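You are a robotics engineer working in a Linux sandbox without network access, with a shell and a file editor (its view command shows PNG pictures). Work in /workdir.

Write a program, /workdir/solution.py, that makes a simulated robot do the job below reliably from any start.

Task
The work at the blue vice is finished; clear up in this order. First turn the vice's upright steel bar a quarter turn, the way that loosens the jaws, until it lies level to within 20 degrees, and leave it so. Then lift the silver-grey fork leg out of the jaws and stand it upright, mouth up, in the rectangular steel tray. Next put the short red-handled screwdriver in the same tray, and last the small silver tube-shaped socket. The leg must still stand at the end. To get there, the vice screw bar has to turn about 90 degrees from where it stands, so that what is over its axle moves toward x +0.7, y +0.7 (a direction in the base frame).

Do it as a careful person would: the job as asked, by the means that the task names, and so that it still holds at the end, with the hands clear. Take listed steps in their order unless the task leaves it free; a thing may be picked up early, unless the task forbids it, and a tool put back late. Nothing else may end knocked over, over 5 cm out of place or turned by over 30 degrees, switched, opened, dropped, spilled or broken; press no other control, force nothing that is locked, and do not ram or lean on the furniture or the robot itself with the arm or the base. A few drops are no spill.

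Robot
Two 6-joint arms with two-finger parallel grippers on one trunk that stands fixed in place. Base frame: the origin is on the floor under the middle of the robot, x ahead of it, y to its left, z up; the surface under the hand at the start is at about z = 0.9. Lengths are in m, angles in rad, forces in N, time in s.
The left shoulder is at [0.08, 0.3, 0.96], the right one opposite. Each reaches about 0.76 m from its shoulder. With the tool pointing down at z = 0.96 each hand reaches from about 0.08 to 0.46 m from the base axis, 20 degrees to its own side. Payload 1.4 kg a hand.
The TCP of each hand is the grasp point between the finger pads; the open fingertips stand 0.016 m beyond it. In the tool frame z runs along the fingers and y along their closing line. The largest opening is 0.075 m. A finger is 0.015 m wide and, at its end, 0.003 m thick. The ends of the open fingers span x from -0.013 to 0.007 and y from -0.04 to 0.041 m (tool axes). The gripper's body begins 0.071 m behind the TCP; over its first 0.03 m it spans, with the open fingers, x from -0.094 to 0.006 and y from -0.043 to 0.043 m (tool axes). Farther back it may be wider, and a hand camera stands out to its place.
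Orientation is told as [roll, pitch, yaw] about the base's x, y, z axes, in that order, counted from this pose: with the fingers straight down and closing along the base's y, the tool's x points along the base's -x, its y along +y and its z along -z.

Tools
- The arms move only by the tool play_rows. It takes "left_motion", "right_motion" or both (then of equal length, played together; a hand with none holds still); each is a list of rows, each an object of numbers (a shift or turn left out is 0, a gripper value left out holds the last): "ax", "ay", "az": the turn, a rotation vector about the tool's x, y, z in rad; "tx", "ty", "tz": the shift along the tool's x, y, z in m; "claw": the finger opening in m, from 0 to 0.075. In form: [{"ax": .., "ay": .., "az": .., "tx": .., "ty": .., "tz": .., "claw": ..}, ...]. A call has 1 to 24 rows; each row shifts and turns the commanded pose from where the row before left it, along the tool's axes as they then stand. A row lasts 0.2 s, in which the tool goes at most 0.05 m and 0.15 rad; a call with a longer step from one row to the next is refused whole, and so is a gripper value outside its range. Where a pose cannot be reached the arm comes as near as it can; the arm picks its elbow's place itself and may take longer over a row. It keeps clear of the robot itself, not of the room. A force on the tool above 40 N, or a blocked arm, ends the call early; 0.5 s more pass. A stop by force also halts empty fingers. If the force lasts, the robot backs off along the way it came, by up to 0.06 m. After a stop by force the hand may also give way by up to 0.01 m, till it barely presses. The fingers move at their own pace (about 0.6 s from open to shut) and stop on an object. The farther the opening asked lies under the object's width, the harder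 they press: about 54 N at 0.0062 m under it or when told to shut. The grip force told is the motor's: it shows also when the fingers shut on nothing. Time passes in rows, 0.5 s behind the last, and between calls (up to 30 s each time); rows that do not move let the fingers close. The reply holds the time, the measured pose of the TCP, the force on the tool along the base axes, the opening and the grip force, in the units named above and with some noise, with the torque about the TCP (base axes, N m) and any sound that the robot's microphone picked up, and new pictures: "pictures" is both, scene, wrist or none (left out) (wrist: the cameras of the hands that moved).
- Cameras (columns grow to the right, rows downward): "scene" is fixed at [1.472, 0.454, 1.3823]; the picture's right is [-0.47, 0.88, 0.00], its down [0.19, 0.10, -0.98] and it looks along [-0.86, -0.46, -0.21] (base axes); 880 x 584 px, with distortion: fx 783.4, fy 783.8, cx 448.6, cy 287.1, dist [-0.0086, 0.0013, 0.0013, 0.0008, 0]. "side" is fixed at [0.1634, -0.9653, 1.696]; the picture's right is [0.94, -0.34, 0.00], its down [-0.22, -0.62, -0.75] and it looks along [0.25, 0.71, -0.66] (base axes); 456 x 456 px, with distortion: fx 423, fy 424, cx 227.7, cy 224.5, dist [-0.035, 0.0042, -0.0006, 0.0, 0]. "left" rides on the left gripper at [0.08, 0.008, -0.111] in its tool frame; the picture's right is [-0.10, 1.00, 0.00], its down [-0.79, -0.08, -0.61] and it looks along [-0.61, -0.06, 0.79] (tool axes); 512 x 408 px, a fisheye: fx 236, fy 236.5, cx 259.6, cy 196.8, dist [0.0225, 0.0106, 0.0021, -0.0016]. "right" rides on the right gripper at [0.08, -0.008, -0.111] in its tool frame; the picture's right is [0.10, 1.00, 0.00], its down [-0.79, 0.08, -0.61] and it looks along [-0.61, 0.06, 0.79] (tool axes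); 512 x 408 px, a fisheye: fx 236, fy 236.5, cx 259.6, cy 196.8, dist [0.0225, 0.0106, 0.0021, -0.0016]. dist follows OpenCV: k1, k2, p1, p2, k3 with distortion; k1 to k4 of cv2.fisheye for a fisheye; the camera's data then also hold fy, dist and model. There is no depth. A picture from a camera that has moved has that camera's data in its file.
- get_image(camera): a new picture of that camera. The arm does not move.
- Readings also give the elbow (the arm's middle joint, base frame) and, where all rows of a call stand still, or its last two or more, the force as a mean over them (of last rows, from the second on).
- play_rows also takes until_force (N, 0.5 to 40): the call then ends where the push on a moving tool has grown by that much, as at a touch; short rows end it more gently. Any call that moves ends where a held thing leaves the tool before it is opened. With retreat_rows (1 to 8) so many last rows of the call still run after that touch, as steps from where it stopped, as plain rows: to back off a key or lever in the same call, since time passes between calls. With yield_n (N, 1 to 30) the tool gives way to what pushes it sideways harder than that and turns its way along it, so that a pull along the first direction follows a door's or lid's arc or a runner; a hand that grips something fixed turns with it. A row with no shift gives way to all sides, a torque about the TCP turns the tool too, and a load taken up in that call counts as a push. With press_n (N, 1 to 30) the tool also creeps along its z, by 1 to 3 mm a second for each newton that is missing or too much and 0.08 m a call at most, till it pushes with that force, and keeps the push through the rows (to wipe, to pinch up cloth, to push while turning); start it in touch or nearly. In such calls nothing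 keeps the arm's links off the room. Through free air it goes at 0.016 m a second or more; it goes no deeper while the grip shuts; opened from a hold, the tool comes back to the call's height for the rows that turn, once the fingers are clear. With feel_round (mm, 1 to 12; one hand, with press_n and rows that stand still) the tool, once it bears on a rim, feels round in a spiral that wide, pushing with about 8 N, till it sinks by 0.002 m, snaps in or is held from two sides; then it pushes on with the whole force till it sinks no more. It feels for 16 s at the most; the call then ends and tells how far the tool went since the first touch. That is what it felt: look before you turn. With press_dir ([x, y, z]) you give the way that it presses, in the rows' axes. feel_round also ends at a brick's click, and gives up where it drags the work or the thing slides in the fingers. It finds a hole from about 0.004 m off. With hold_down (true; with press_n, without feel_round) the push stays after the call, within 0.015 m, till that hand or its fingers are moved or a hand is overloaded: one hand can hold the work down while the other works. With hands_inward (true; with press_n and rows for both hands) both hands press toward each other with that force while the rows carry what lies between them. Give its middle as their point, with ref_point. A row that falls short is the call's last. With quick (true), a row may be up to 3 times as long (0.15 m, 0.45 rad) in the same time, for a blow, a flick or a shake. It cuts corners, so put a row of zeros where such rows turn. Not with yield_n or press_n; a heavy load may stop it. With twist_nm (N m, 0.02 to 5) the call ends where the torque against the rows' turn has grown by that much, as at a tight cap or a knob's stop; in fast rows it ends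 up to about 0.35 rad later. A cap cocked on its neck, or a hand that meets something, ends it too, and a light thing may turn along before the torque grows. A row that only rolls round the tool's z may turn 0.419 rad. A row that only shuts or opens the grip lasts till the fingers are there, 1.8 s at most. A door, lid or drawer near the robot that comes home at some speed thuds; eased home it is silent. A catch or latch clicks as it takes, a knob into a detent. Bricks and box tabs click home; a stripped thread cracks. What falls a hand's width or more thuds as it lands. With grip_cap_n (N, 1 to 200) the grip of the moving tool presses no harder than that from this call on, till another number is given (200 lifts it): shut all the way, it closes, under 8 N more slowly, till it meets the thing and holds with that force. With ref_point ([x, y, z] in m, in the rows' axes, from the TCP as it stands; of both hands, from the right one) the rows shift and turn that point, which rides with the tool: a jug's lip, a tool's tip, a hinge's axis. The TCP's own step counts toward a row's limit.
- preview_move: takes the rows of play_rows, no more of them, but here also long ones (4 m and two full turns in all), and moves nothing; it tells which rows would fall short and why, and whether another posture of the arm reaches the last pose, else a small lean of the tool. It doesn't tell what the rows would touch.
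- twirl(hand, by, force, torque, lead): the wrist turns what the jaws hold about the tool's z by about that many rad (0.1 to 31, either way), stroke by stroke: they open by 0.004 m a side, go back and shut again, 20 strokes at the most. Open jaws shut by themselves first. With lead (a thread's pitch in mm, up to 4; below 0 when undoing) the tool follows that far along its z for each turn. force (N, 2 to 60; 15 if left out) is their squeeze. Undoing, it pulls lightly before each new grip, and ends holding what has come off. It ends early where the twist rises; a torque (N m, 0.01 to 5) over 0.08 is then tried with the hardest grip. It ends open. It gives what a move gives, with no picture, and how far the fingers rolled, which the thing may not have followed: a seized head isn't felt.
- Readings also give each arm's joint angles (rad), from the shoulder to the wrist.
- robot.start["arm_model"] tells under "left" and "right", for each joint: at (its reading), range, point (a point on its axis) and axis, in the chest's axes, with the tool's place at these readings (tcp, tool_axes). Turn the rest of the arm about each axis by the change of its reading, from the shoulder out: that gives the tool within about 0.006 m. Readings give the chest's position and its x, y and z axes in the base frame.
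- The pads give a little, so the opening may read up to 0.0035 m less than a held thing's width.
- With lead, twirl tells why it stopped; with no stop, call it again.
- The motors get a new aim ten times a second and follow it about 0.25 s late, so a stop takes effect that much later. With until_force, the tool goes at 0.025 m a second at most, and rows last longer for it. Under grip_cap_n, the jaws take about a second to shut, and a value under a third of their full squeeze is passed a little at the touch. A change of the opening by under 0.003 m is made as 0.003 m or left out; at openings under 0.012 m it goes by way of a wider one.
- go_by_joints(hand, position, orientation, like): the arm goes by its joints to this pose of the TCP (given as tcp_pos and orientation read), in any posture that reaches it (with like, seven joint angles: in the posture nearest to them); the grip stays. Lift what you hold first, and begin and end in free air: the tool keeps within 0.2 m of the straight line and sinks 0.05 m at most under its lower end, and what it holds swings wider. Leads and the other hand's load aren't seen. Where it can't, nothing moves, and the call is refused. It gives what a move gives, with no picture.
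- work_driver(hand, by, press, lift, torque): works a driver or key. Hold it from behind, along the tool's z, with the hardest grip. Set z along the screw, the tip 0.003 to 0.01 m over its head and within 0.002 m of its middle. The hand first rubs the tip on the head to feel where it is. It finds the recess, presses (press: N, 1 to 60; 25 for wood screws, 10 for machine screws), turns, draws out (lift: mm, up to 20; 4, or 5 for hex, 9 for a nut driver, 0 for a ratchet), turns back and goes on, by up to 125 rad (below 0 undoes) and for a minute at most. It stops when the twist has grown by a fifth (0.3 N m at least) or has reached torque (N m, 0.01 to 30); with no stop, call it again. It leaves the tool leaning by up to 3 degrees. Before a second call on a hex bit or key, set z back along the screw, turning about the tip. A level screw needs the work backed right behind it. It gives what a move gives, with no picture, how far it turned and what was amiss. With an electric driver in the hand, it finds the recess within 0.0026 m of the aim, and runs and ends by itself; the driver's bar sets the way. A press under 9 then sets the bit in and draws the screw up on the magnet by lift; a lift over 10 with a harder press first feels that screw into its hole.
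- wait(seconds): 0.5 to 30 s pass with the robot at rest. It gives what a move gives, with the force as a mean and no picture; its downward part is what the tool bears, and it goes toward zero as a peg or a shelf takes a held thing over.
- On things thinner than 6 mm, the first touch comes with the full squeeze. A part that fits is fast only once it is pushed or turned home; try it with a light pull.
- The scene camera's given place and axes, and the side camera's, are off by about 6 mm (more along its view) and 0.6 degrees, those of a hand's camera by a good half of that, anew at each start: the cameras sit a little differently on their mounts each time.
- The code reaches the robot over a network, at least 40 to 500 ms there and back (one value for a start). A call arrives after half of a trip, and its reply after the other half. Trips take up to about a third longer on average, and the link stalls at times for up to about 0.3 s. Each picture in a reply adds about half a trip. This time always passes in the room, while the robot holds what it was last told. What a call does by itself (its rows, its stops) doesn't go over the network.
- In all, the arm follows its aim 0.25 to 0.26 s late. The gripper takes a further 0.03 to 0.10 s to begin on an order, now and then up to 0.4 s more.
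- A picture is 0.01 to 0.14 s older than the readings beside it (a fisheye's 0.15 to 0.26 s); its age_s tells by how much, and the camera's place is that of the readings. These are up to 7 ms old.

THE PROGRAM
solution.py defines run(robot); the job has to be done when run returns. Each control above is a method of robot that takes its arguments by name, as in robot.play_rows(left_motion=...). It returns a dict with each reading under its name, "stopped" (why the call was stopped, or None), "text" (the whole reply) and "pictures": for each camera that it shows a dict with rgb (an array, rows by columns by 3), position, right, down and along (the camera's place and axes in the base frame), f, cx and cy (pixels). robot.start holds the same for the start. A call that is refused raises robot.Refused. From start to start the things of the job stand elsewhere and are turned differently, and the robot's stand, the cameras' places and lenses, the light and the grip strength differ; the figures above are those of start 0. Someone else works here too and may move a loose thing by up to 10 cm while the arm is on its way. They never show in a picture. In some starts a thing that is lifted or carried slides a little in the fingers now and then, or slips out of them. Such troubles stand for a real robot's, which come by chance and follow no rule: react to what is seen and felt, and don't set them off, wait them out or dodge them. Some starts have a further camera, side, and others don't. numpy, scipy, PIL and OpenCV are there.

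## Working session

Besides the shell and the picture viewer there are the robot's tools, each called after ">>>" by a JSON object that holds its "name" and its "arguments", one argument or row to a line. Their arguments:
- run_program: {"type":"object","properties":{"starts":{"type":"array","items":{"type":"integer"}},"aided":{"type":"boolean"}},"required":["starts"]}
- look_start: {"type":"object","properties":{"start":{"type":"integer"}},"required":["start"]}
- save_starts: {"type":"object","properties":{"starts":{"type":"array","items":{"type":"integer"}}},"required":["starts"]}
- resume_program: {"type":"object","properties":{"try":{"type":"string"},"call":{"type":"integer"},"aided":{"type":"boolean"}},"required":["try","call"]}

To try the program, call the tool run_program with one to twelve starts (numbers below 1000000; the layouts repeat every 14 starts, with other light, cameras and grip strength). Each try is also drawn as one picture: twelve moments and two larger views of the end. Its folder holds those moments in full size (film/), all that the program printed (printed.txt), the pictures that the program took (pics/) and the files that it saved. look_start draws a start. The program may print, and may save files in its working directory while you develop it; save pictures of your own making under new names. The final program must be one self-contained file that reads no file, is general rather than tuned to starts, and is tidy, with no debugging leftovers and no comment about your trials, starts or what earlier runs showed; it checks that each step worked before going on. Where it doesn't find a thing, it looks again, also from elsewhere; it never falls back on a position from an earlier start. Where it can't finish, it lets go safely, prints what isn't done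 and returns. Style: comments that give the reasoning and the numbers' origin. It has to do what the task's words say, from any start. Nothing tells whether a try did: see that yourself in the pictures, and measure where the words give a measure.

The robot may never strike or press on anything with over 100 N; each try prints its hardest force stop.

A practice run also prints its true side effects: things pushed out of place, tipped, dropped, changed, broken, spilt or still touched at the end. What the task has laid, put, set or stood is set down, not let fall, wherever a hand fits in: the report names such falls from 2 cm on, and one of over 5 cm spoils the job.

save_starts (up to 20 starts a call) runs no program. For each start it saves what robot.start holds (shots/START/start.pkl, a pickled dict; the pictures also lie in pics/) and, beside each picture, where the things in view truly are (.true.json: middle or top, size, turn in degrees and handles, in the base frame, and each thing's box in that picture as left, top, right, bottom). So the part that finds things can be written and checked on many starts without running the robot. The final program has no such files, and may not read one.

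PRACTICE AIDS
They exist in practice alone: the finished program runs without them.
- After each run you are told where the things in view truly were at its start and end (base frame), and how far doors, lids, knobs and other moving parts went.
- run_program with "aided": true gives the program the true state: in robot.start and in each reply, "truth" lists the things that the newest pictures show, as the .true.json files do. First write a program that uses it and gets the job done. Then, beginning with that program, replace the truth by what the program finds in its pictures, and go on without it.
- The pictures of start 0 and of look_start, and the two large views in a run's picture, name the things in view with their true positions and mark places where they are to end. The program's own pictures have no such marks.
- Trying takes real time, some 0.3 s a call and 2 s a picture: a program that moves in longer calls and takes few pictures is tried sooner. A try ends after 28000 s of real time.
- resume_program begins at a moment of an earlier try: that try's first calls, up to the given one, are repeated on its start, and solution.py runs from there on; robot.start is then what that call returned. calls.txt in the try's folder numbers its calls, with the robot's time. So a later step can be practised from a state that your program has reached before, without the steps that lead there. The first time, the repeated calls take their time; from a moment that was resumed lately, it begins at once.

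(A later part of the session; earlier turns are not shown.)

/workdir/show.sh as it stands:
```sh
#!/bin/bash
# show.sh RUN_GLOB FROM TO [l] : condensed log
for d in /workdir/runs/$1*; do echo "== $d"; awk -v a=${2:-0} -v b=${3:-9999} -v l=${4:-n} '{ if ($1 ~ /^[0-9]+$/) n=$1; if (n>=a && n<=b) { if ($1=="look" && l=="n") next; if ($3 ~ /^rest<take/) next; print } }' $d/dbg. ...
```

>>> {"name": "run_program", "arguments": {
  "starts": [1,2,3,4,5,6,7,8],
  "aided": true
}}

```text
start 1: the program ran to its end; ended at 246 s after 133 calls; force stops 0; side effects: small tray was pushed out of place; picture: runs/013_start1/film.png
truly, at the start (base frame, m): vice screw bar middle [0.389, 0.27, 0.946], turned to 2250.0 degrees (shut 0.0, open 200.0); fork leg middle [0.481, 0.27, 1.124], turned 0.0 degrees; small steel tray top [0.64, 0.041, 0.904], turned 75.0 degrees; red screwdriver middle [0.674, -0.192, 0.912], turned -13.0 degrees; small steel tray middle [0.64, 0.041, 0.916], turned 75.0 degrees; 16 mm socket middle [0.62, -0.381, 0.916], turned 118.0 degrees; vice jaw middle [0.464, 0.27, 0.97], slid to 0.0375 (shut 0.0, open 0.08); oil bottle cap middle [0.46, 0.68, 0.935], turned -20.0 degrees; fork oil bottle middle [0.46, 0.68, 0.845], turned -20.0 degrees; new oil seal middle [0.17, 0.63, 0.755], turned 0.0 degrees; open grease tub middle [0.58, 0.68, 0.768], turned 0.0 degrees; new oil seal middle [0.12, 0.63, 0.755], turned 0.0 degrees; dust seal middle [0.175, 0.69, 0.756], turned 0.0 degrees; dust seal middle [0.12, 0.69, 0.756], turned 0.0 degrees; fork cap bolt middle [0.17, 0.745, 0.761], turned 0.0 degrees; left workbench drawer middle [0.695, -0.021, 0.778], slid to 0.0 (shut 0.0, open 0.415)
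truly, at the end (base frame, m): vice screw bar middle [0.388, 0.27, 0.946], turned to 2333.9 degrees (shut 0.0, open 200.0); fork leg middle [0.728, 0.136, 1.066], turned -5.0 degrees; small steel tray top [0.661, 0.098, 0.904], turned 90.0 degrees; red screwdriver middle [0.704, -0.083, 0.911], turned 31.0 degrees; small steel tray middle [0.661, 0.098, 0.916], turned 90.0 degrees; 16 mm socket middle [0.62, -0.381, 0.916], turned 118.0 degrees; vice jaw middle [0.463, 0.27, 0.97], slid to 0.0389 (shut 0.0, open 0.08)
truly, parts that move: vice screw bar turns from 0 (shut) to 200 (open) degrees: 2250 at the start, 2250 to 2333.9 on the way, 2333.9 at the end; vice jaw slides from 0 (shut) to 80 (open) mm: 37.5 at the start, 37.5 to 38.9 on the way, 38.9 at the end; left workbench drawer slides from 0 (shut) to 415 (open) mm: 0 at the start, 0 to 0 on the way, 0 at the end; spare battery release key turns from 0 (shut) to 12 (open) degrees: -0 at the start, -0 to -0 on the way, -0 at the end
Stopped, as the tray can't be found. Not done: put the screwdriver in the tray, put the socket in the tray, pass the last check.

start 2: the program ran to its end; ended at 130 s after 61 calls; force stops 0; side effects: none; picture: runs/013_start2/film.png
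truly, at the start (base frame, m): vice screw bar middle [0.431, -0.049, 0.946], turned to 2250.0 degrees (shut 0.0, open 200.0); fork leg middle [0.496, -0.114, 1.124], turned -45.0 degrees; small steel tray top [0.486, -0.392, 0.904], turned 28.0 degrees; red screwdriver middle [0.319, -0.563, 0.912], turned -19.0 degrees; small steel tray middle [0.486, -0.392, 0.916], turned 28.0 degrees; 16 mm socket middle [0.163, -0.694, 0.916], turned 70.0 degrees; spare battery middle [0.424, -0.707, 0.97], turned -135.0 degrees; battery charger middle [0.424, -0.707, 0.926], turned -135.0 degrees; spare battery release key middle [0.386, -0.745, 0.959], turned to -0.0 degrees (shut 0.0, open 12.0); left workbench drawer middle [0.442, -0.471, 0.778], slid to 0.0 (shut 0.0, open 0.415); new oil seal middle [0.495, 0.396, 0.755], turned -45.0 degrees; new oil seal middle [0.53, 0.361, 0.755], turned -45.0 degrees; dust seal middle [0.537, 0.438, 0.756], turned -45.0 degrees; dust seal middle [0.576, 0.4, 0.756], turned -45.0 degrees; fork cap bolt middle [0.576, 0.477, 0.761], turned -45.0 degrees; fork cap bolt middle [0.612, 0.442, 0.761], turned -45.0 degrees
truly, at the end (base frame, m): vice screw bar middle [0.43, -0.048, 0.946], turned to 2338.2 degrees (shut 0.0, open 200.0); fork leg middle [0.495, -0.113, 1.124], turned -45.0 degrees; small steel tray top [0.486, -0.392, 0.904], turned 28.0 degrees; red screwdriver middle [0.319, -0.563, 0.912], turned -19.0 degrees; small steel tray middle [0.486, -0.392, 0.916], turned 28.0 degrees; 16 mm socket middle [0.163, -0.694, 0.916], turned 70.0 degrees; vice jaw middle [0.483, -0.101, 0.97], slid to 0.039 (shut 0.0, open 0.08); left workbench drawer middle [0.442, -0.471, 0.778], slid to 0.0 (shut 0.0, open 0.415); new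 oil seal middle [0.495, 0.396, 0.755], turned -45.0 degrees; new oil seal middle [0.53, 0.361, 0.755], turned -45.0 degrees
truly, parts that move: vice screw bar turns from 0 (shut) to 200 (open) degrees: 2250 at the start, 2250 to 2338.2 on the way, 2338.2 at the end; spare battery release key turns from 0 (shut) to 12 (open) degrees: -0 at the start, -0 to -0 on the way, -0 at the end; left workbench drawer slides from 0 (shut) to 415 (open) mm: 0 at the start, 0 to 0 on the way, 0 at the end; vice jaw slides from 0 (shut) to 80 (open) mm: 37.5 at the start, 37.5 to 39 on the way, 39 at the end
Stopped, as the bar doesn't come level. Not done: loosen the vice, stand the leg in the tray, put the screwdriver in the tray, put the socket in the tray, pass the last check.

start 3: the program ran to its end; ended at 226 s after 118 calls; force stops 0; side effects: none; picture: runs/013_start3/film.png
truly, at the start (base frame, m): vice screw bar middle [0.439, 0.22, 0.946], turned to 2250.0 degrees (shut 0.0, open 200.0); fork leg middle [0.531, 0.22, 1.124], turned 0.0 degrees; small steel tray top [0.683, -0.034, 0.904], turned 172.0 degrees; red screwdriver middle [0.694, -0.403, 0.912], turned -67.0 degrees; small steel tray middle [0.683, -0.034, 0.916], turned 172.0 degrees; 16 mm socket middle [0.668, -0.238, 0.916], turned 26.0 degrees; vice jaw middle [0.514, 0.22, 0.97], slid to 0.0375 (shut 0.0, open 0.08); new oil seal middle [0.22, 0.58, 0.755], turned 0.0 degrees; new oil seal middle [0.17, 0.58, 0.755], turned 0.0 degrees; dust seal middle [0.225, 0.64, 0.756], turned 0.0 degrees; dust seal middle [0.17, 0.64, 0.756], turned 0.0 degrees; oil bottle cap middle [0.51, 0.63, 0.935], turned -20.0 degrees; fork oil bottle middle [0.51, 0.63, 0.845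], turned -20.0 degrees; fork cap bolt middle [0.22, 0.695, 0.761], turned 0.0 degrees; left workbench drawer middle [0.745, -0.071, 0.778], slid to 0.0 (shut 0.0, open 0.415); fork cap bolt middle [0.17, 0.695, 0.761], turned 0.0 degrees
truly, at the end (base frame, m): vice screw bar middle [0.438, 0.22, 0.946], turned to 2336.4 degrees (shut 0.0, open 200.0); fork leg middle [0.651, 0.051, 1.066], turned -14.0 degrees; small steel tray top [0.683, -0.034, 0.904], turned 172.0 degrees; red screwdriver middle [0.675, -0.08, 0.915], turned 9.0 degrees; small steel tray middle [0.683, -0.034, 0.916], turned 172.0 degrees; 16 mm socket middle [0.699, -0.112, 0.92], turned 51.0 degrees; vice jaw middle [0.513, 0.22, 0.97], slid to 0.0389 (shut 0.0, open 0.08)
truly, parts that move: vice screw bar turns from 0 (shut) to 200 (open) degrees: 2250 at the start, 2250 to 2336.4 on the way, 2336.4 at the end; vice jaw slides from 0 (shut) to 80 (open) mm: 37.5 at the start, 37.5 to 38.9 on the way, 38.9 at the end; left workbench drawer slides from 0 (shut) to 415 (open) mm: 0 at the start, 0 to 0 on the way, 0 at the end; right workbench drawer slides from 0 (shut) to 415 (open) mm: 0 at the start, 0 to 0 on the way, 0 at the end
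solution.py:943: RuntimeWarning: divide by zero encountered in scalar divide
  miss *= min(0.7, 0.015 / norm(miss[:3]), 0.08 / norm(miss[3:]))
Done.

start 4: the program ran to its end; ended at 260 s after 116 calls; force stops 0; side effects: none; picture: runs/013_start4/film.png
truly, at the start (base frame, m): vice screw bar middle [0.389, 0.27, 0.946], turned to 2250.0 degrees (shut 0.0, open 200.0); fork leg middle [0.481, 0.27, 1.124], turned 0.0 degrees; small steel tray top [0.662, 0.03, 0.904], turned -107.0 degrees; red screwdriver middle [0.557, -0.359, 0.912], turned -50.0 degrees; small steel tray middle [0.662, 0.03, 0.916], turned -107.0 degrees; 16 mm socket middle [0.559, -0.233, 0.916], turned -97.0 degrees; vice jaw middle [0.464, 0.27, 0.97], slid to 0.0375 (shut 0.0, open 0.08); oil bottle cap middle [0.46, 0.68, 0.935], turned -20.0 degrees; fork oil bottle middle [0.46, 0.68, 0.845], turned -20.0 degrees; new oil seal middle [0.17, 0.63, 0.755], turned 0.0 degrees; open grease tub middle [0.58, 0.68, 0.768], turned 0.0 degrees; new oil seal middle [0.12, 0.63, 0.755], turned 0.0 degrees; dust seal middle [0.175, 0.69, 0.756], turned 0.0 degrees; dust seal middle [0.12, 0.69, 0.756], turned 0.0 degrees; fork cap bolt middle [0.17, 0.745, 0.761], turned 0.0 degrees; left workbench drawer middle [0.695, -0.021, 0.778], slid to 0.0 (shut 0.0, open 0.415)
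truly, at the end (base frame, m): vice screw bar middle [0.388, 0.27, 0.946], turned to 2337.1 degrees (shut 0.0, open 200.0); fork leg middle [0.694, 0.064, 1.066], turned -16.0 degrees; small steel tray top [0.662, 0.03, 0.904], turned -107.0 degrees; red screwdriver middle [0.599, 0.049, 0.915], turned 50.0 degrees; small steel tray middle [0.662, 0.03, 0.916], turned -107.0 degrees; 16 mm socket middle [0.634, -0.004, 0.92], turned -69.0 degrees; vice jaw middle [0.463, 0.27, 0.97], slid to 0.039 (shut 0.0, open 0.08)
truly, parts that move: vice screw bar turns from 0 (shut) to 200 (open) degrees: 2250 at the start, 2250 to 2337.1 on the way, 2337.1 at the end; vice jaw slides from 0 (shut) to 80 (open) mm: 37.5 at the start, 37.5 to 39 on the way, 39 at the end; left workbench drawer slides from 0 (shut) to 415 (open) mm: 0 at the start, 0 to 0 on the way, 0 at the end; spare battery release key turns from 0 (shut) to 12 (open) degrees: -0 at the start, -0 to -0 on the way, -0 at the end; right workbench drawer slides from 0 (shut) to 415 (open) mm: 0 at the start, 0 to 0 on the way, 0 at the end
solution.py:943: RuntimeWarning: divide by zero encountered in scalar divide
  miss *= min(0.7, 0.015 / norm(miss[:3]), 0.08 / norm(miss[3:]))
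Done.

start 5: the program ran to its end; ended at 234 s after 120 calls; force stops 0; side effects: none; picture: runs/013_start5/film.png
truly, at the start (base frame, m): vice screw bar middle [0.389, 0.27, 0.946], turned to 2250.0 degrees (shut 0.0, open 200.0); fork leg middle [0.481, 0.27, 1.124], turned 0.0 degrees; small steel tray top [0.611, 0.041, 0.904], turned -80.0 degrees; red screwdriver middle [0.605, -0.307, 0.912], turned 165.0 degrees; small steel tray middle [0.611, 0.041, 0.916], turned -80.0 degrees; 16 mm socket middle [0.518, -0.316, 0.916], turned 172.0 degrees; vice jaw middle [0.464, 0.27, 0.97], slid to 0.0375 (shut 0.0, open 0.08); oil bottle cap middle [0.46, 0.68, 0.935], turned -20.0 degrees; fork oil bottle middle [0.46, 0.68, 0.845], turned -20.0 degrees; new oil seal middle [0.17, 0.63, 0.755], turned 0.0 degrees; open grease tub middle [0.58, 0.68, 0.768], turned 0.0 degrees; new oil seal middle [0.12, 0.63, 0.755], turned 0.0 degrees; dust seal middle [0.175, 0.69, 0.756], turned 0.0 degrees; dust seal middle [0.12, 0.69, 0.756], turned 0.0 degrees; fork cap bolt middle [0.17, 0.745, 0.761], turned 0.0 degrees; left workbench drawer middle [0.695, -0.021, 0.778], slid to 0.0 (shut 0.0, open 0.415)
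truly, at the end (base frame, m): vice screw bar middle [0.388, 0.27, 0.946], turned to 2335.4 degrees (shut 0.0, open 200.0); fork leg middle [0.676, 0.093, 1.066], turned -16.0 degrees; small steel tray top [0.611, 0.041, 0.904], turned -80.0 degrees; red screwdriver middle [0.556, 0.028, 0.915], turned -157.0 degrees; small steel tray middle [0.611, 0.041, 0.916], turned -80.0 degrees; 16 mm socket middle [0.519, 0.063, 0.92], turned -162.0 degrees; vice jaw middle [0.463, 0.27, 0.97], slid to 0.0389 (shut 0.0, open 0.08)
truly, parts that move: vice screw bar turns from 0 (shut) to 200 (open) degrees: 2250 at the start, 2250 to 2335.4 on the way, 2335.4 at the end; vice jaw slides from 0 (shut) to 80 (open) mm: 37.5 at the start, 37.5 to 38.9 on the way, 38.9 at the end; left workbench drawer slides from 0 (shut) to 415 (open) mm: 0 at the start, 0 to 0 on the way, 0 at the end; spare battery release key turns from 0 (shut) to 12 (open) degrees: -0 at the start, -0 to -0 on the way, -0 at the end; right workbench drawer slides from 0 (shut) to 415 (open) mm: 0 at the start, 0 to 0 on the way, 0 at the end
solution.py:943: RuntimeWarning: divide by zero encountered in scalar divide
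  miss *= min(0.7, 0.015 / norm(miss[:3]), 0.08 / norm(miss[3:]))
Done.

start 6: the program ran to its end; ended at 237 s after 118 calls; force stops 0; side effects: none; picture: runs/013_start6/film.png
truly, at the start (base frame, m): vice screw bar middle [0.389, 0.27, 0.946], turned to 2250.0 degrees (shut 0.0, open 200.0); fork leg middle [0.481, 0.27, 1.124], turned 0.0 degrees; small steel tray top [0.625, 0.085, 0.904], turned -81.0 degrees; red screwdriver middle [0.623, -0.208, 0.912], turned 136.0 degrees; small steel tray middle [0.625, 0.085, 0.916], turned -81.0 degrees; 16 mm socket middle [0.54, -0.272, 0.916], turned 105.0 degrees; vice jaw middle [0.464, 0.27, 0.97], slid to 0.0375 (shut 0.0, open 0.08); oil bottle cap middle [0.46, 0.68, 0.935], turned -20.0 degrees; fork oil bottle middle [0.46, 0.68, 0.845], turned -20.0 degrees; new oil seal middle [0.17, 0.63, 0.755], turned 0.0 degrees; open grease tub middle [0.58, 0.68, 0.768], turned 0.0 degrees; new oil seal middle [0.12, 0.63, 0.755], turned 0.0 degrees; dust seal middle [0.175, 0.69, 0.756], turned 0.0 degrees; dust seal middle [0.12, 0.69, 0.756], turned 0.0 degrees; fork cap bolt middle [0.17, 0.745, 0.761], turned 0.0 degrees; left workbench drawer middle [0.695, -0.021, 0.778], slid to 0.0 (shut 0.0, open 0.415)
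truly, at the end (base frame, m): vice screw bar middle [0.388, 0.27, 0.946], turned to 2333.7 degrees (shut 0.0, open 200.0); fork leg middle [0.691, 0.13, 1.066], turned -11.0 degrees; small steel tray top [0.625, 0.085, 0.904], turned -81.0 degrees; red screwdriver middle [0.566, 0.041, 0.915], turned -138.0 degrees; small steel tray middle [0.625, 0.085, 0.916], turned -81.0 degrees; 16 mm socket middle [0.539, 0.108, 0.92], turned 128.0 degrees; vice jaw middle [0.463, 0.27, 0.97], slid to 0.0389 (shut 0.0, open 0.08)
truly, parts that move: vice screw bar turns from 0 (shut) to 200 (open) degrees: 2250 at the start, 2250 to 2333.7 on the way, 2333.7 at the end; vice jaw slides from 0 (shut) to 80 (open) mm: 37.5 at the start, 37.5 to 38.9 on the way, 38.9 at the end; left workbench drawer slides from 0 (shut) to 415 (open) mm: 0 at the start, 0 to 0 on the way, 0 at the end; spare battery release key turns from 0 (shut) to 12 (open) degrees: -0 at the start, -0 to -0 on the way, -0 at the end
Done.

start 7: the program ran to its end; ended at 236 s after 117 calls; force stops 0; side effects: none; picture: runs/013_start7/film.png
truly, at the start (base frame, m): vice screw bar middle [0.389, 0.27, 0.946], turned to 2250.0 degrees (shut 0.0, open 200.0); fork leg middle [0.481, 0.27, 1.124], turned 0.0 degrees; small steel tray top [0.624, 0.043, 0.904], turned 73.0 degrees; red screwdriver middle [0.642, -0.218, 0.912], turned 140.0 degrees; small steel tray middle [0.624, 0.043, 0.916], turned 73.0 degrees; 16 mm socket middle [0.525, -0.402, 0.916], turned 172.0 degrees; vice jaw middle [0.464, 0.27, 0.97], slid to 0.0375 (shut 0.0, open 0.08); oil bottle cap middle [0.46, 0.68, 0.935], turned -20.0 degrees; fork oil bottle middle [0.46, 0.68, 0.845], turned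 -20.0 degrees; new oil seal middle [0.17, 0.63, 0.755], turned 0.0 degrees; open grease tub middle [0.58, 0.68, 0.768], turned 0.0 degrees; new oil seal middle [0.12, 0.63, 0.755], turned 0.0 degrees; dust seal middle [0.175, 0.69, 0.756], turned 0.0 degrees; dust seal middle [0.12, 0.69, 0.756], turned 0.0 degrees; fork cap bolt middle [0.17, 0.745, 0.761], turned 0.0 degrees; left workbench drawer middle [0.695, -0.021, 0.778], slid to 0.0 (shut 0.0, open 0.415)
truly, at the end (base frame, m): vice screw bar middle [0.388, 0.27, 0.946], turned to 2334.0 degrees (shut 0.0, open 200.0); fork leg middle [0.712, 0.059, 1.066], turned -16.0 degrees; small steel tray top [0.624, 0.043, 0.904], turned 73.0 degrees; red screwdriver middle [0.556, 0.041, 0.915], turned -151.0 degrees; small steel tray middle [0.624, 0.043, 0.916], turned 73.0 degrees; 16 mm socket middle [0.625, 0.003, 0.92], turned -137.0 degrees; vice jaw middle [0.463, 0.27, 0.97], slid to 0.0389 (shut 0.0, open 0.08)
truly, parts that move: vice screw bar turns from 0 (shut) to 200 (open) degrees: 2250 at the start, 2250 to 2334 on the way, 2334 at the end; vice jaw slides from 0 (shut) to 80 (open) mm: 37.5 at the start, 37.5 to 38.9 on the way, 38.9 at the end; left workbench drawer slides from 0 (shut) to 415 (open) mm: 0 at the start, 0 to 0 on the way, 0 at the end; spare battery release key turns from 0 (shut) to 12 (open) degrees: -0 at the start, -0 to -0 on the way, -0 at the end; right workbench drawer slides from 0 (shut) to 415 (open) mm: 0 at the start, 0 to 0 on the way, 0 at the end
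Done.

start 8: the program ran to its end; ended at 237 s after 123 calls; force stops 0; side effects: none; picture: runs/013_start8/film.png
truly, at the start (base frame, m): vice screw bar middle [0.439, 0.22, 0.946], turned to 2250.0 degrees (shut 0.0, open 200.0); fork leg middle [0.531, 0.22, 1.124], turned 0.0 degrees; small steel tray top [0.683, 0.017, 0.904], turned -86.0 degrees; red screwdriver middle [0.716, -0.257, 0.912], turned 5.0 degrees; small steel tray middle [0.683, 0.017, 0.916], turned -86.0 degrees; 16 mm socket middle [0.677, -0.415, 0.916], turned -61.0 degrees; vice jaw middle [0.514, 0.22, 0.97], slid to 0.0375 (shut 0.0, open 0.08); new oil seal middle [0.22, 0.58, 0.755], turned 0.0 degrees; new oil seal middle [0.17, 0.58, 0.755], turned 0.0 degrees; dust seal middle [0.225, 0.64, 0.756], turned 0.0 degrees; dust seal middle [0.17, 0.64, 0.756], turned 0.0 degrees; oil bottle cap middle [0.51, 0.63, 0.935], turned -20.0 degrees; fork oil bottle middle [0.51, 0.63, 0.845], turned -20.0 degrees; fork cap bolt middle [0.22, 0.695, 0.761], turned 0.0 degrees; left workbench drawer middle [0.745, -0.071, 0.778], slid to 0.0 (shut 0.0, open 0.415); fork cap bolt middle [0.17, 0.695, 0.761], turned 0.0 degrees
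truly, at the end (base frame, m): vice screw bar middle [0.438, 0.22, 0.946], turned to 2335.8 degrees (shut 0.0, open 200.0); fork leg middle [0.695, 0.072, 1.066], turned -14.0 degrees; small steel tray top [0.683, 0.017, 0.904], turned -86.0 degrees; red screwdriver middle [0.638, -0.005, 0.915], turned 12.0 degrees; small steel tray middle [0.683, 0.017, 0.916], turned -86.0 degrees; 16 mm socket middle [0.6, 0.047, 0.92], turned -40.0 degrees; vice jaw middle [0.513, 0.22, 0.97], slid to 0.0389 (shut 0.0, open 0.08)
truly, parts that move: vice screw bar turns from 0 (shut) to 200 (open) degrees: 2250 at the start, 2250 to 2335.8 on the way, 2335.8 at the end; vice jaw slides from 0 (shut) to 80 (open) mm: 37.5 at the start, 37.5 to 38.9 on the way, 38.9 at the end; left workbench drawer slides from 0 (shut) to 415 (open) mm: 0 at the start, 0 to 0 on the way, 0 at the end; right workbench drawer slides from 0 (shut) to 415 (open) mm: 0 at the start, 0 to 0 on the way, 0 at the end
solution.py:943: RuntimeWarning: divide by zero encountered in scalar divide
  miss *= min(0.7, 0.015 / norm(miss[:3]), 0.08 / norm(miss[3:]))
Done.
```

```bash
cd /workdir; ./show.sh 013_start1 30 86 l | grep -v "look left\|look side" | cut -c1-175 | head -70
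```

```text
== /workdir/runs/013_start1
      EST vice (478,269,900) y0 t0.0; leg (478,271,1124) y0 t0.1; tray (638,39,916) y75 t0.2; scre (673,-193,912) y-13 t0.0; sock (619,-382,916) y-0 t0.0; bar 83
 31 l grip<grip_leg n1 true (480,269,1215) lag (1,0,2) [ 0.3 -0.4 -0.1] w38.3 el2.18  
      look scene vice 0.81/150 d0.3 | bar 0.76/50 d0.2 | leg 0.88/92 d0.6 | tray 0.82/107 d0.7 | scre 0.88/106 d0.7 | sock 0.65/91 d0.2
      look right vice 0.72/92 d2.9 | bar 0.75/44 d0.5 | tray 0.96/81 d1.7 | scre 1.00/41 d0.5 | sock 0.67/48 d0.8
      EST vice (478,269,900) y0 t0.0; leg (477,270,1124) y0 t0.2; tray (638,39,916) y76 t0.2; scre (673,-193,912) y-13 t0.0; sock (619,-382,916) y-0 t0.0; bar 83
 36 l carry_leg<stand_leg n19 true (713,60,1155) lag (-2,-1,-3) [ 0.3  1.5 -0.2] w36.5 el1.13  
      TRUTH leg (716, 60, 1066, -19.0, 1)
      look scene vice 0.83/156 d0.1 | bar 0.80/50 d0.2 | leg 0.76/99 d5.2 | tray 0.80/101 d0.5 | scre 0.88/106 d0.5 | sock 0.64/91 d0.1
      look right vice 0.67/99 d0.4 | bar 0.56/43 d0.3 | leg 0.69/95 d1.7 | tray 0.93/73 d0.6 | scre 1.00/41 d0.1 | sock 0.67/48 d0.3
      EST vice (478,269,900) y0 t0.0; leg (714,60,1064) y-16 t0.5; tray (638,39,915) y76 t0.2; scre (673,-193,913) y-13 t0.0; sock (619,-382,916) y-0 t0.0; bar 83
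 41 l grip<let_go_of_leg n1 true (716,61,1157) lag (-2,-2,-2) [ 0.2  1.5 -0.1] w75.1 el1.13  
 42 l let_go_of_leg<stand_leg n24 true (645,86,1162) lag (-3,1,8) [-0.4 -1.2  0.1] w75.1 el1.58  
 43 l let_go_of_leg<stand_leg n4 true (633,91,1165) lag (-3,1,7) [-0.3 -1.1 -0. ] w75.1 el1.64  
 44 l travel<watch n15 true (235,219,1102) lag (-2,2,-2) [ 0.5  0.5 -0.4] w75.1 el1.80  
      TRUTH leg (714, 61, 1066, -19.0, 0)
      look scene vice 0.81/171 d0.2 | bar 0.76/50 d0.1 | leg 0.84/104 d0.9 | tray 0.81/100 d0.3 | scre 0.88/106 d0.4 | sock 0.66/90 d0.1
      look right vice 0.69/100 d0.3 | bar 0.72/43 d0.2 | leg 0.82/109 d0.5 | tray 0.92/74 d0.5 | scre 1.00/41 d0.1 | sock 0.67/48 d0.2
      EST vice (478,270,900) y0 t0.1; leg (713,60,1066) y-16 t0.0; tray (638,39,915) y76 t0.2; scre (673,-193,912) y-13 t0.0; sock (619,-381,916) y-0 t0.0; bar 83
 49 l travel<watch n3 true (234,221,1101) lag (-1,1,-1) [ 0.1  0.1 -0.2] w75.1 el1.81  
 50 r travel<take n13 true (562,-179,997) lag (3,-1,-0) [-0.1 -0.1 -0.7] w75.1 el1.33  
      look scene vice 0.76/78 d0.4 | leg 0.84/104 d0.2 | tray 0.89/65 d0.2 | scre 0.84/106 d0.3 | sock 0.68/90 d0.1
      look right leg 0.82/109 d4.6 | tray 0.92/64 d1.7 | scre 0.81/67 d4.0 | sock 0.74/94 d2.3
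      EST vice (478,270,900) y0 t0.1; leg (713,60,1066) y-18 t0.1; tray (638,40,915) y76 t0.2; scre (672,-193,913) y-13 t0.0; sock (619,-381,916) y0 t0.0; bar 83
 55 r take<stow n7 true (603,-184,958) lag (3,-1,-3) [ 0.  -0.3 -0. ] w75.1 el1.22  
 56 r settle<take n3 true (607,-183,958) lag (2,-2,-7) [-0.2  0.4  0.1] w75.1 el1.22  
 57 r settle<take n3 true (607,-184,953) lag (1,-1,-5) [-0.2  0.4  0.4] w75.1 el1.23  
      TRUTH screwdriver (715, -98, 911, 9.0, 22)
      look scene vice 0.69/107 d0.1 | leg 0.84/105 d0.2 | tray 0.75/63 d0.1 | scre* 0.00/103 d0.1 | sock 0.67/91 d0.1
      look right leg 0.85/92 d1.6 | tray 0.85/60 d1.0 | scre* 0.00/56 d0.0 | sock 0.77/102 d1.9
      EST vice (478,270,900) y0 t0.1; leg (713,60,1066) y-18 t0.1; tray (638,40,915) y76 t0.2; scre (672,-193,913) y-13 t0.0; sock (619,-381,916) y0 t0.0; bar 83
      discover screwdriver ['scene', 'side', 'left', 'right'] True vice (479,270,900) y0 t0.1; leg (713,61,1067) y-18 t0.1; tray (638,40,916) y76 t0.2; scre (714,-100,912) y8 
 62 r take<stow n7 true (569,-180,992) lag (-3,-0,4) [-0.1 -0.4 -0.4] w75.1 el1.32  
      look scene vice 0.66/79 d0.3 | leg 0.85/106 d0.2 | tray 0.88/65 d0.6 | scre 0.76/100 d0.2 | sock 0.66/91 d0.1
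      look right leg 0.83/107 d3.0 | tray 0.89/61 d1.6 | scre 0.90/59 d0.8 | sock 0.75/95 d1.3
      EST vice (479,270,900) y0 t0.1; leg (713,61,1067) y-18 t0.1; tray (638,40,916) y76 t0.2; scre (714,-99,911) y8 t0.0; sock (619,-381,916) y0 t0.0; bar 83
 67 l travel<watch n3 true (234,221,1099) lag (-1,1,0) [-0.  -0.1 -0.1] w75.1 el1.81  
 68 r travel<take n8 true (611,-150,990) lag (1,-0,-3) [ 0.1 -0.   0.5] w75.1 el1.16  
      look scene vice 0.65/69 d0.1 | leg 0.84/106 d0.2 | tray 0.89/61 d0.2 | scre 0.81/100 d0.2 | sock 0.64/91 d0.2
      look right vice 0.76/72 d2.1 | leg 0.66/32 d1.3 | tray 0.79/97 d1.5 | scre 0.81/72 d2.0
      EST vice (479,270,900) y0 t0.1; leg (713,61,1067) y-18 t0.1; tray (638,41,916) y76 t0.2; scre (714,-100,911) y8 t0.1; sock (619,-381,916) y0 t0.0; bar 83
 73 r take<stow n8 true (651,-128,952) lag (1,2,-3) [-0.2  0.2 -0.3] w75.1 el0.94  
 74 r settle<take n3 true (651,-128,953) lag (2,3,-6) [-0.2  0.2 -0.5] w75.1 el0.94  
 75 r settle<take n3 true (652,-126,950) lag (1,3,-5) [-0.3  0.1 -0.5] w75.1 el0.93  
      look scene vice 0.71/104 d0.2 | leg 0.87/99 d0.2 | tray 0.94/54 d0.4 | scre 0.76/78 d0.7 | sock 0.66/91 d0.1
      look right vice* 0.58/31 d1.3 | leg* 0.50/20 d3.0 | tray 0.72/88 d1.9 | scre 0.86/70 d2.3
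      EST vice (479,270,900) y0 t0.1; leg (713,61,1067) y-18 t0.1; tray (638,41,916) y76 t0.2; scre (714,-99,911) y8 t0.1; sock (619,-381,916) y0 t0.0; bar 83
 80 r take<stow n5 true (671,-115,935) lag (-0,2,-6) [-0.2  0.7  0.1] w62.1 el0.79  
 81 r settle<take n3 true (671,-114,932) lag (-1,2,-7) [0.  0.7 0.2] w62.1 el0.77  
 82 r take<stow n9 true (684,-109,925) lag (1,4,-10) [ 0.1  0.1 -0. ] w62.1 el0.55  
 83 r settle<take n3 true (686,-107,922) lag (-1,6,-13) [0.2 0.8 0.2] w61.8 el0.57  
 84 r settle<take n3 true (687,-107,917) lag (-4,7,-11) [0.1 1.3 0.3] w61.8 el0.60  
 85 r grip<take n1 true (687,-100,916) lag (-4,1,-10) [-0.4  1.8 -0. ] w21.2 el0.61  
 86 r put<stow n7 true (664,-117,939) lag (5,4,31) [ 1.5 -3.7  0.7] w21.2 el0.66  
```

```bash
cd /workdir && ./show.sh 013_start2 8 34 l | cut -c1-200 | head -40; ls runs/013_start2/*.jpg | head -20
```

```text
== /workdir/runs/013_start2
      look left vice 0.67/135 d9.8 | bar 0.75/72 d0.3 | leg 0.76/55 d0.9 | tray 0.80/74 d3.8 | scre 0.93/61 d2.6 | sock* 0.64/28 d0.3
      EST vice (499,-112,900) y-45 t0.1; leg (498,-111,1124) y-45 t0.1; tray (489,-391,916) y28 t0.2; scre (324,-562,912) y-17 t0.0; sock (166,-694,916) y0 t0.0; bar -0
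  9 l grip<loosen_vice n1 true (388,-35,1045) lag (1,-4,0) [-0.4 -0.3  0.1] w0.0 el1.57  
 10 l loosen_vice n7 true (410,-61,1013) lag (0,-5,1) [-0.6  0.  -0.2] w0.0 el1.55  
 11 l settle<loosen_vice n3 true (410,-65,1015) lag (0,-5,-0) [-0.7 -0.1 -0.2] w0.0 el1.54  
 12 l loosen_vice n24 true (463,-18,1001) lag (7,9,-12) [ 2.1 -0.   1.5] w0.0 el1.58  
 13 l loosen_vice n14 true (489,-10,961) lag (-2,8,-19) [2.4 2.1 0.6] w0.0 el1.67  
 14 l rest<loosen_vice n1 true (489,-10,961) lag (-2,8,-19) [2.4 2.1 0.6] w0.0 el1.67  
 15 l loosen_vice n11 true (445,32,1029) lag (-3,3,1) [-0.1  0.  -0.4] w0.0 el1.73  
 16 l travel<watch n11 true (200,169,1101) lag (-2,1,-1) [0.4 0.4 0. ] w75.0 el1.79  
      TRUTH bar (78.40000000000009,); leg (495, -113, 1124, -45.0, 0)
      look scene vice 0.79/184 d1.1 | bar* 0.10/72 d0.1 | leg 0.83/106 d1.6 | tray 0.86/97 d0.8 | scre 0.83/90 d0.9 | sock 0.69/54 d0.3
      look side vice 0.90/169 d0.5 | bar 0.53/34 d0.2 | leg 0.85/82 d0.4 | tray 0.87/121 d0.6 | scre 0.88/64 d0.4 | sock 0.81/48 d0.2
      look left vice* 0.52/147 d2.6 | bar* 0.18/82 d9.9 | leg 0.84/69 d2.9 | tray* 0.76/45 d2.3 | scre 0.68/40 d5.2 | sock* 0.62/24 d0.5
      look right vice 0.83/135 d0.5 | bar* 0.38/81 d0.3 | leg* 0.65/23 d0.2 | tray 0.90/103 d1.0 | scre 0.67/83 d0.7
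      EST vice (498,-112,900) y-45 t0.1; leg (498,-111,1124) y-45 t0.2; tray (489,-391,916) y28 t0.2; scre (324,-562,912) y-17 t0.0; sock (166,-693,916) y0 t0.0; bar -0
      discover bar ['scene', 'side', 'left', 'right'] True vice (498,-112,900) y-45 t0.1; leg (498,-111,1124) y-45 t0.1; tray (489,-391,916) y28 t0.2; scre (324,-562,912) y-17 t0.0; sock (166,-693,916
 21 l travel<loosen_vice n11 true (447,22,1018) lag (4,-2,-1) [-0.1  0.3 -0.3] w75.0 el1.66  
      look left vice 0.67/106 d4.0 | bar 0.88/80 d0.3 | leg* 1.00/16 d0.3 | tray 0.91/54 d3.7 | scre 0.85/55 d1.7 | sock 0.71/28 d0.8
      EST vice (498,-112,900) y-45 t0.1; leg (497,-111,1124) y-45 t0.2; tray (489,-391,916) y28 t0.2; scre (324,-562,912) y-17 t0.0; sock (166,-694,916) y0 t0.0; bar 79
 23 l grip<loosen_vice n1 true (450,19,1018) lag (3,-2,-1) [-0.   0.2 -0.3] w0.0 el1.66  
 24 l loosen_vice n7 true (476,-1,983) lag (3,-4,-0) [-0.6 -0.4  0.2] w0.0 el1.61  
 25 l settle<loosen_vice n3 true (479,-5,985) lag (2,-3,-1) [-0.3 -0.2 -0.1] w0.0 el1.60  
 26 l loosen_vice n13 true (487,-8,960) lag (-2,5,-18) [1.6 2.  0.4] w0.0 el1.69  
 27 l rest<loosen_vice n1 true (487,-8,960) lag (-2,5,-17) [1.6 2.  0.4] w0.0 el1.69  
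 28 l loosen_vice n11 true (442,34,1026) lag (-1,2,2) [-0.1 -0.2 -0. ] w0.0 el1.75  
 29 l travel<watch n11 true (200,169,1101) lag (-1,1,-1) [0.2 0.3 0.1] w75.0 el1.79  
      TRUTH bar (84.0,)
      look scene vice 0.81/187 d0.6 | bar 0.59/46 d0.4 | leg 0.82/105 d1.0 | tray 0.86/97 d0.7 | scre 0.83/90 d0.6 | sock 0.69/54 d0.1
      look side vice 0.91/171 d0.2 | bar 1.00/33 d0.1 | leg 0.85/82 d0.2 | tray 0.88/121 d0.5 | scre 0.84/64 d0.5 | sock 0.79/48 d0.1
      look left vice* 0.51/145 d2.4 | bar 0.57/86 d2.2 | leg 0.77/71 d2.1 | tray 0.78/46 d1.6 | scre 0.90/40 d1.0 | sock* 0.68/25 d0.6
      look right vice 0.79/135 d0.3 | bar 0.67/57 d0.2 | leg* 0.61/23 d0.1 | tray 0.89/103 d0.8 | scre 0.66/83 d0.5
      EST vice (497,-112,900) y-45 t0.1; leg (497,-111,1124) y-45 t0.2; tray (488,-391,916) y28 t0.2; scre (324,-562,912) y-17 t0.0; sock (166,-694,916) y0 t0.0; bar 79
 34 l travel<loosen_vice n11 true (445,23,1015) lag (5,-2,0) [-0.3 -0.4 -0. ] w75.0 el1.68  
runs/013_start2/v006_left.jpg
runs/013_start2/v006_right.jpg
runs/013_start2/v006_scene.jpg
runs/013_start2/v006_side.jpg
runs/013_start2/v008_left.jpg
runs/013_start2/v020_left.jpg
runs/013_start2/v020_right.jpg
runs/013_start2/v020_scene.jpg
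runs/013_start2/v020_side.jpg
runs/013_start2/v022_left.jpg
runs/013_start2/v033_left.jpg
runs/013_start2/v033_right.jpg
runs/013_start2/v033_scene.jpg
runs/013_start2/v033_side.jpg
runs/013_start2/v035_left.jpg
runs/013_start2/v046_left.jpg
runs/013_start2/v046_right.jpg
runs/013_start2/v046_scene.jpg
runs/013_start2/v046_side.jpg
runs/013_start2/v048_left.jpg
```

```bash
cd /workdir && ./show.sh 013_start1 86 100 l | grep -v "look left" | cut -c1-175 | head -24; ls runs/013_start1/v0[789]*.jpg; python - <<'E'
import cv2,numpy as np,glob
d='runs/013_start1/'
a=cv2.imread(d+'v079_right.jpg'); b=cv2.imread(sorted(glob.glob(d+'v09*_scene.jpg'))[0]); c=cv2.imread(d+'v079_side.jpg')
cv2.imwrite('tmp/m.jpg',np.hstack([cv2.resize(a,(880,701)),b[:,:700]]))
E
```

```text
== /workdir/runs/013_start1
 86 r put<stow n7 true (664,-117,939) lag (5,4,31) [ 1.5 -3.7  0.7] w21.2 el0.66  
 87 r put<stow n18 true (569,-22,941) lag (-11,59,34) [ 9.  -3.2  6.8] w21.2 el1.05  
      TRUTH leg (722, 113, 1066, -12.0, 0); screwdriver (597, -22, 930, 12.0, 32); tray (651, 85, 917, 83.0, 0)
      TRUTH screwdriver (596, -22, 930, 12.0, 32)
      look scene vice* 0.65/43 d0.1 | leg* 0.34/106 d0.3 | tray* 0.05/81 d0.1 | sock 0.66/91 d0.1
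      look side vice 0.80/214 d0.1 | bar 0.98/52 d0.1 | leg* 0.14/86 d0.0 | tray* 0.16/82 d0.1 | sock 0.79/43 d0.2
      look right vice* 0.38/47 d9.2 | leg* 0.06/17 d0.7 | tray* 0.19/100 d9.6
      EST vice (479,270,900) y0 t0.1; leg (713,61,1067) y-18 t0.1; tray (638,41,916) y76 t0.2; sock (619,-381,916) y0 t0.0; bar 83
      discover tray ['scene', 'side', 'left', 'right'] True vice (478,270,900) y0 t0.1; leg (713,61,1067) y-18 t0.1; tray (649,83,915) y83 t0.1; sock (619,-381,916) y0 t0.0; b
 92 r put<stow n10 true (578,-14,959) lag (-12,72,15) [ 9.9 -1.6  8.7] w21.2 el0.89  
      TRUTH leg (728, 143, 1070, -8.0, 6); screwdriver (607, -15, 951, 13.0, 33); tray (657, 93, 926, 86.0, 6)
      look scene vice* 0.62/47 d0.0 | bar 0.71/28 d0.1 | leg* 0.24/106 d0.2 | tray* 0.15/80 d0.3 | sock 0.66/91 d0.1
      look side vice 0.80/213 d0.1 | bar 0.98/52 d0.1 | leg* 0.25/87 d0.1 | tray* 0.22/73 d0.1 | sock 0.77/43 d0.2
      look right vice* 0.35/52 d6.9 | leg* 0.10/21 d1.0 | tray* 0.06/104 d2.8
      EST vice (478,270,900) y0 t0.1; leg (713,61,1067) y-18 t0.1; tray (649,83,915) y83 t0.1; sock (619,-381,916) y0 t0.0; bar 83
      discover tray ['scene', 'side', 'left', 'right'] False vice (478,270,900) y0 t0.1; leg (713,61,1067) y-18 t0.1; tray (649,83,915) y83 t0.1; sock (619,-381,916) y0 t0.0; 
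 97 l travel<find n4 true (246,262,1099) lag (0,0,1) [-0.1 -0.1  0.1] w75.1 el1.82  
      TRUTH tray (657, 93, 926, 87.0, 6)
      TRUTH screwdriver (608, -15, 951, 13.0, 33)
runs/013_start1/v072_left.jpg
runs/013_start1/v072_right.jpg
runs/013_start1/v072_scene.jpg
runs/013_start1/v072_side.jpg
runs/013_start1/v079_left.jpg
runs/013_start1/v079_right.jpg
runs/013_start1/v079_scene.jpg
runs/013_start1/v079_side.jpg
runs/013_start1/v091_left.jpg
runs/013_start1/v091_right.jpg
runs/013_start1/v091_scene.jpg
runs/013_start1/v091_side.jpg
runs/013_start1/v096_left.jpg
runs/013_start1/v096_right.jpg
runs/013_start1/v096_scene.jpg
runs/013_start1/v096_side.jpg
```

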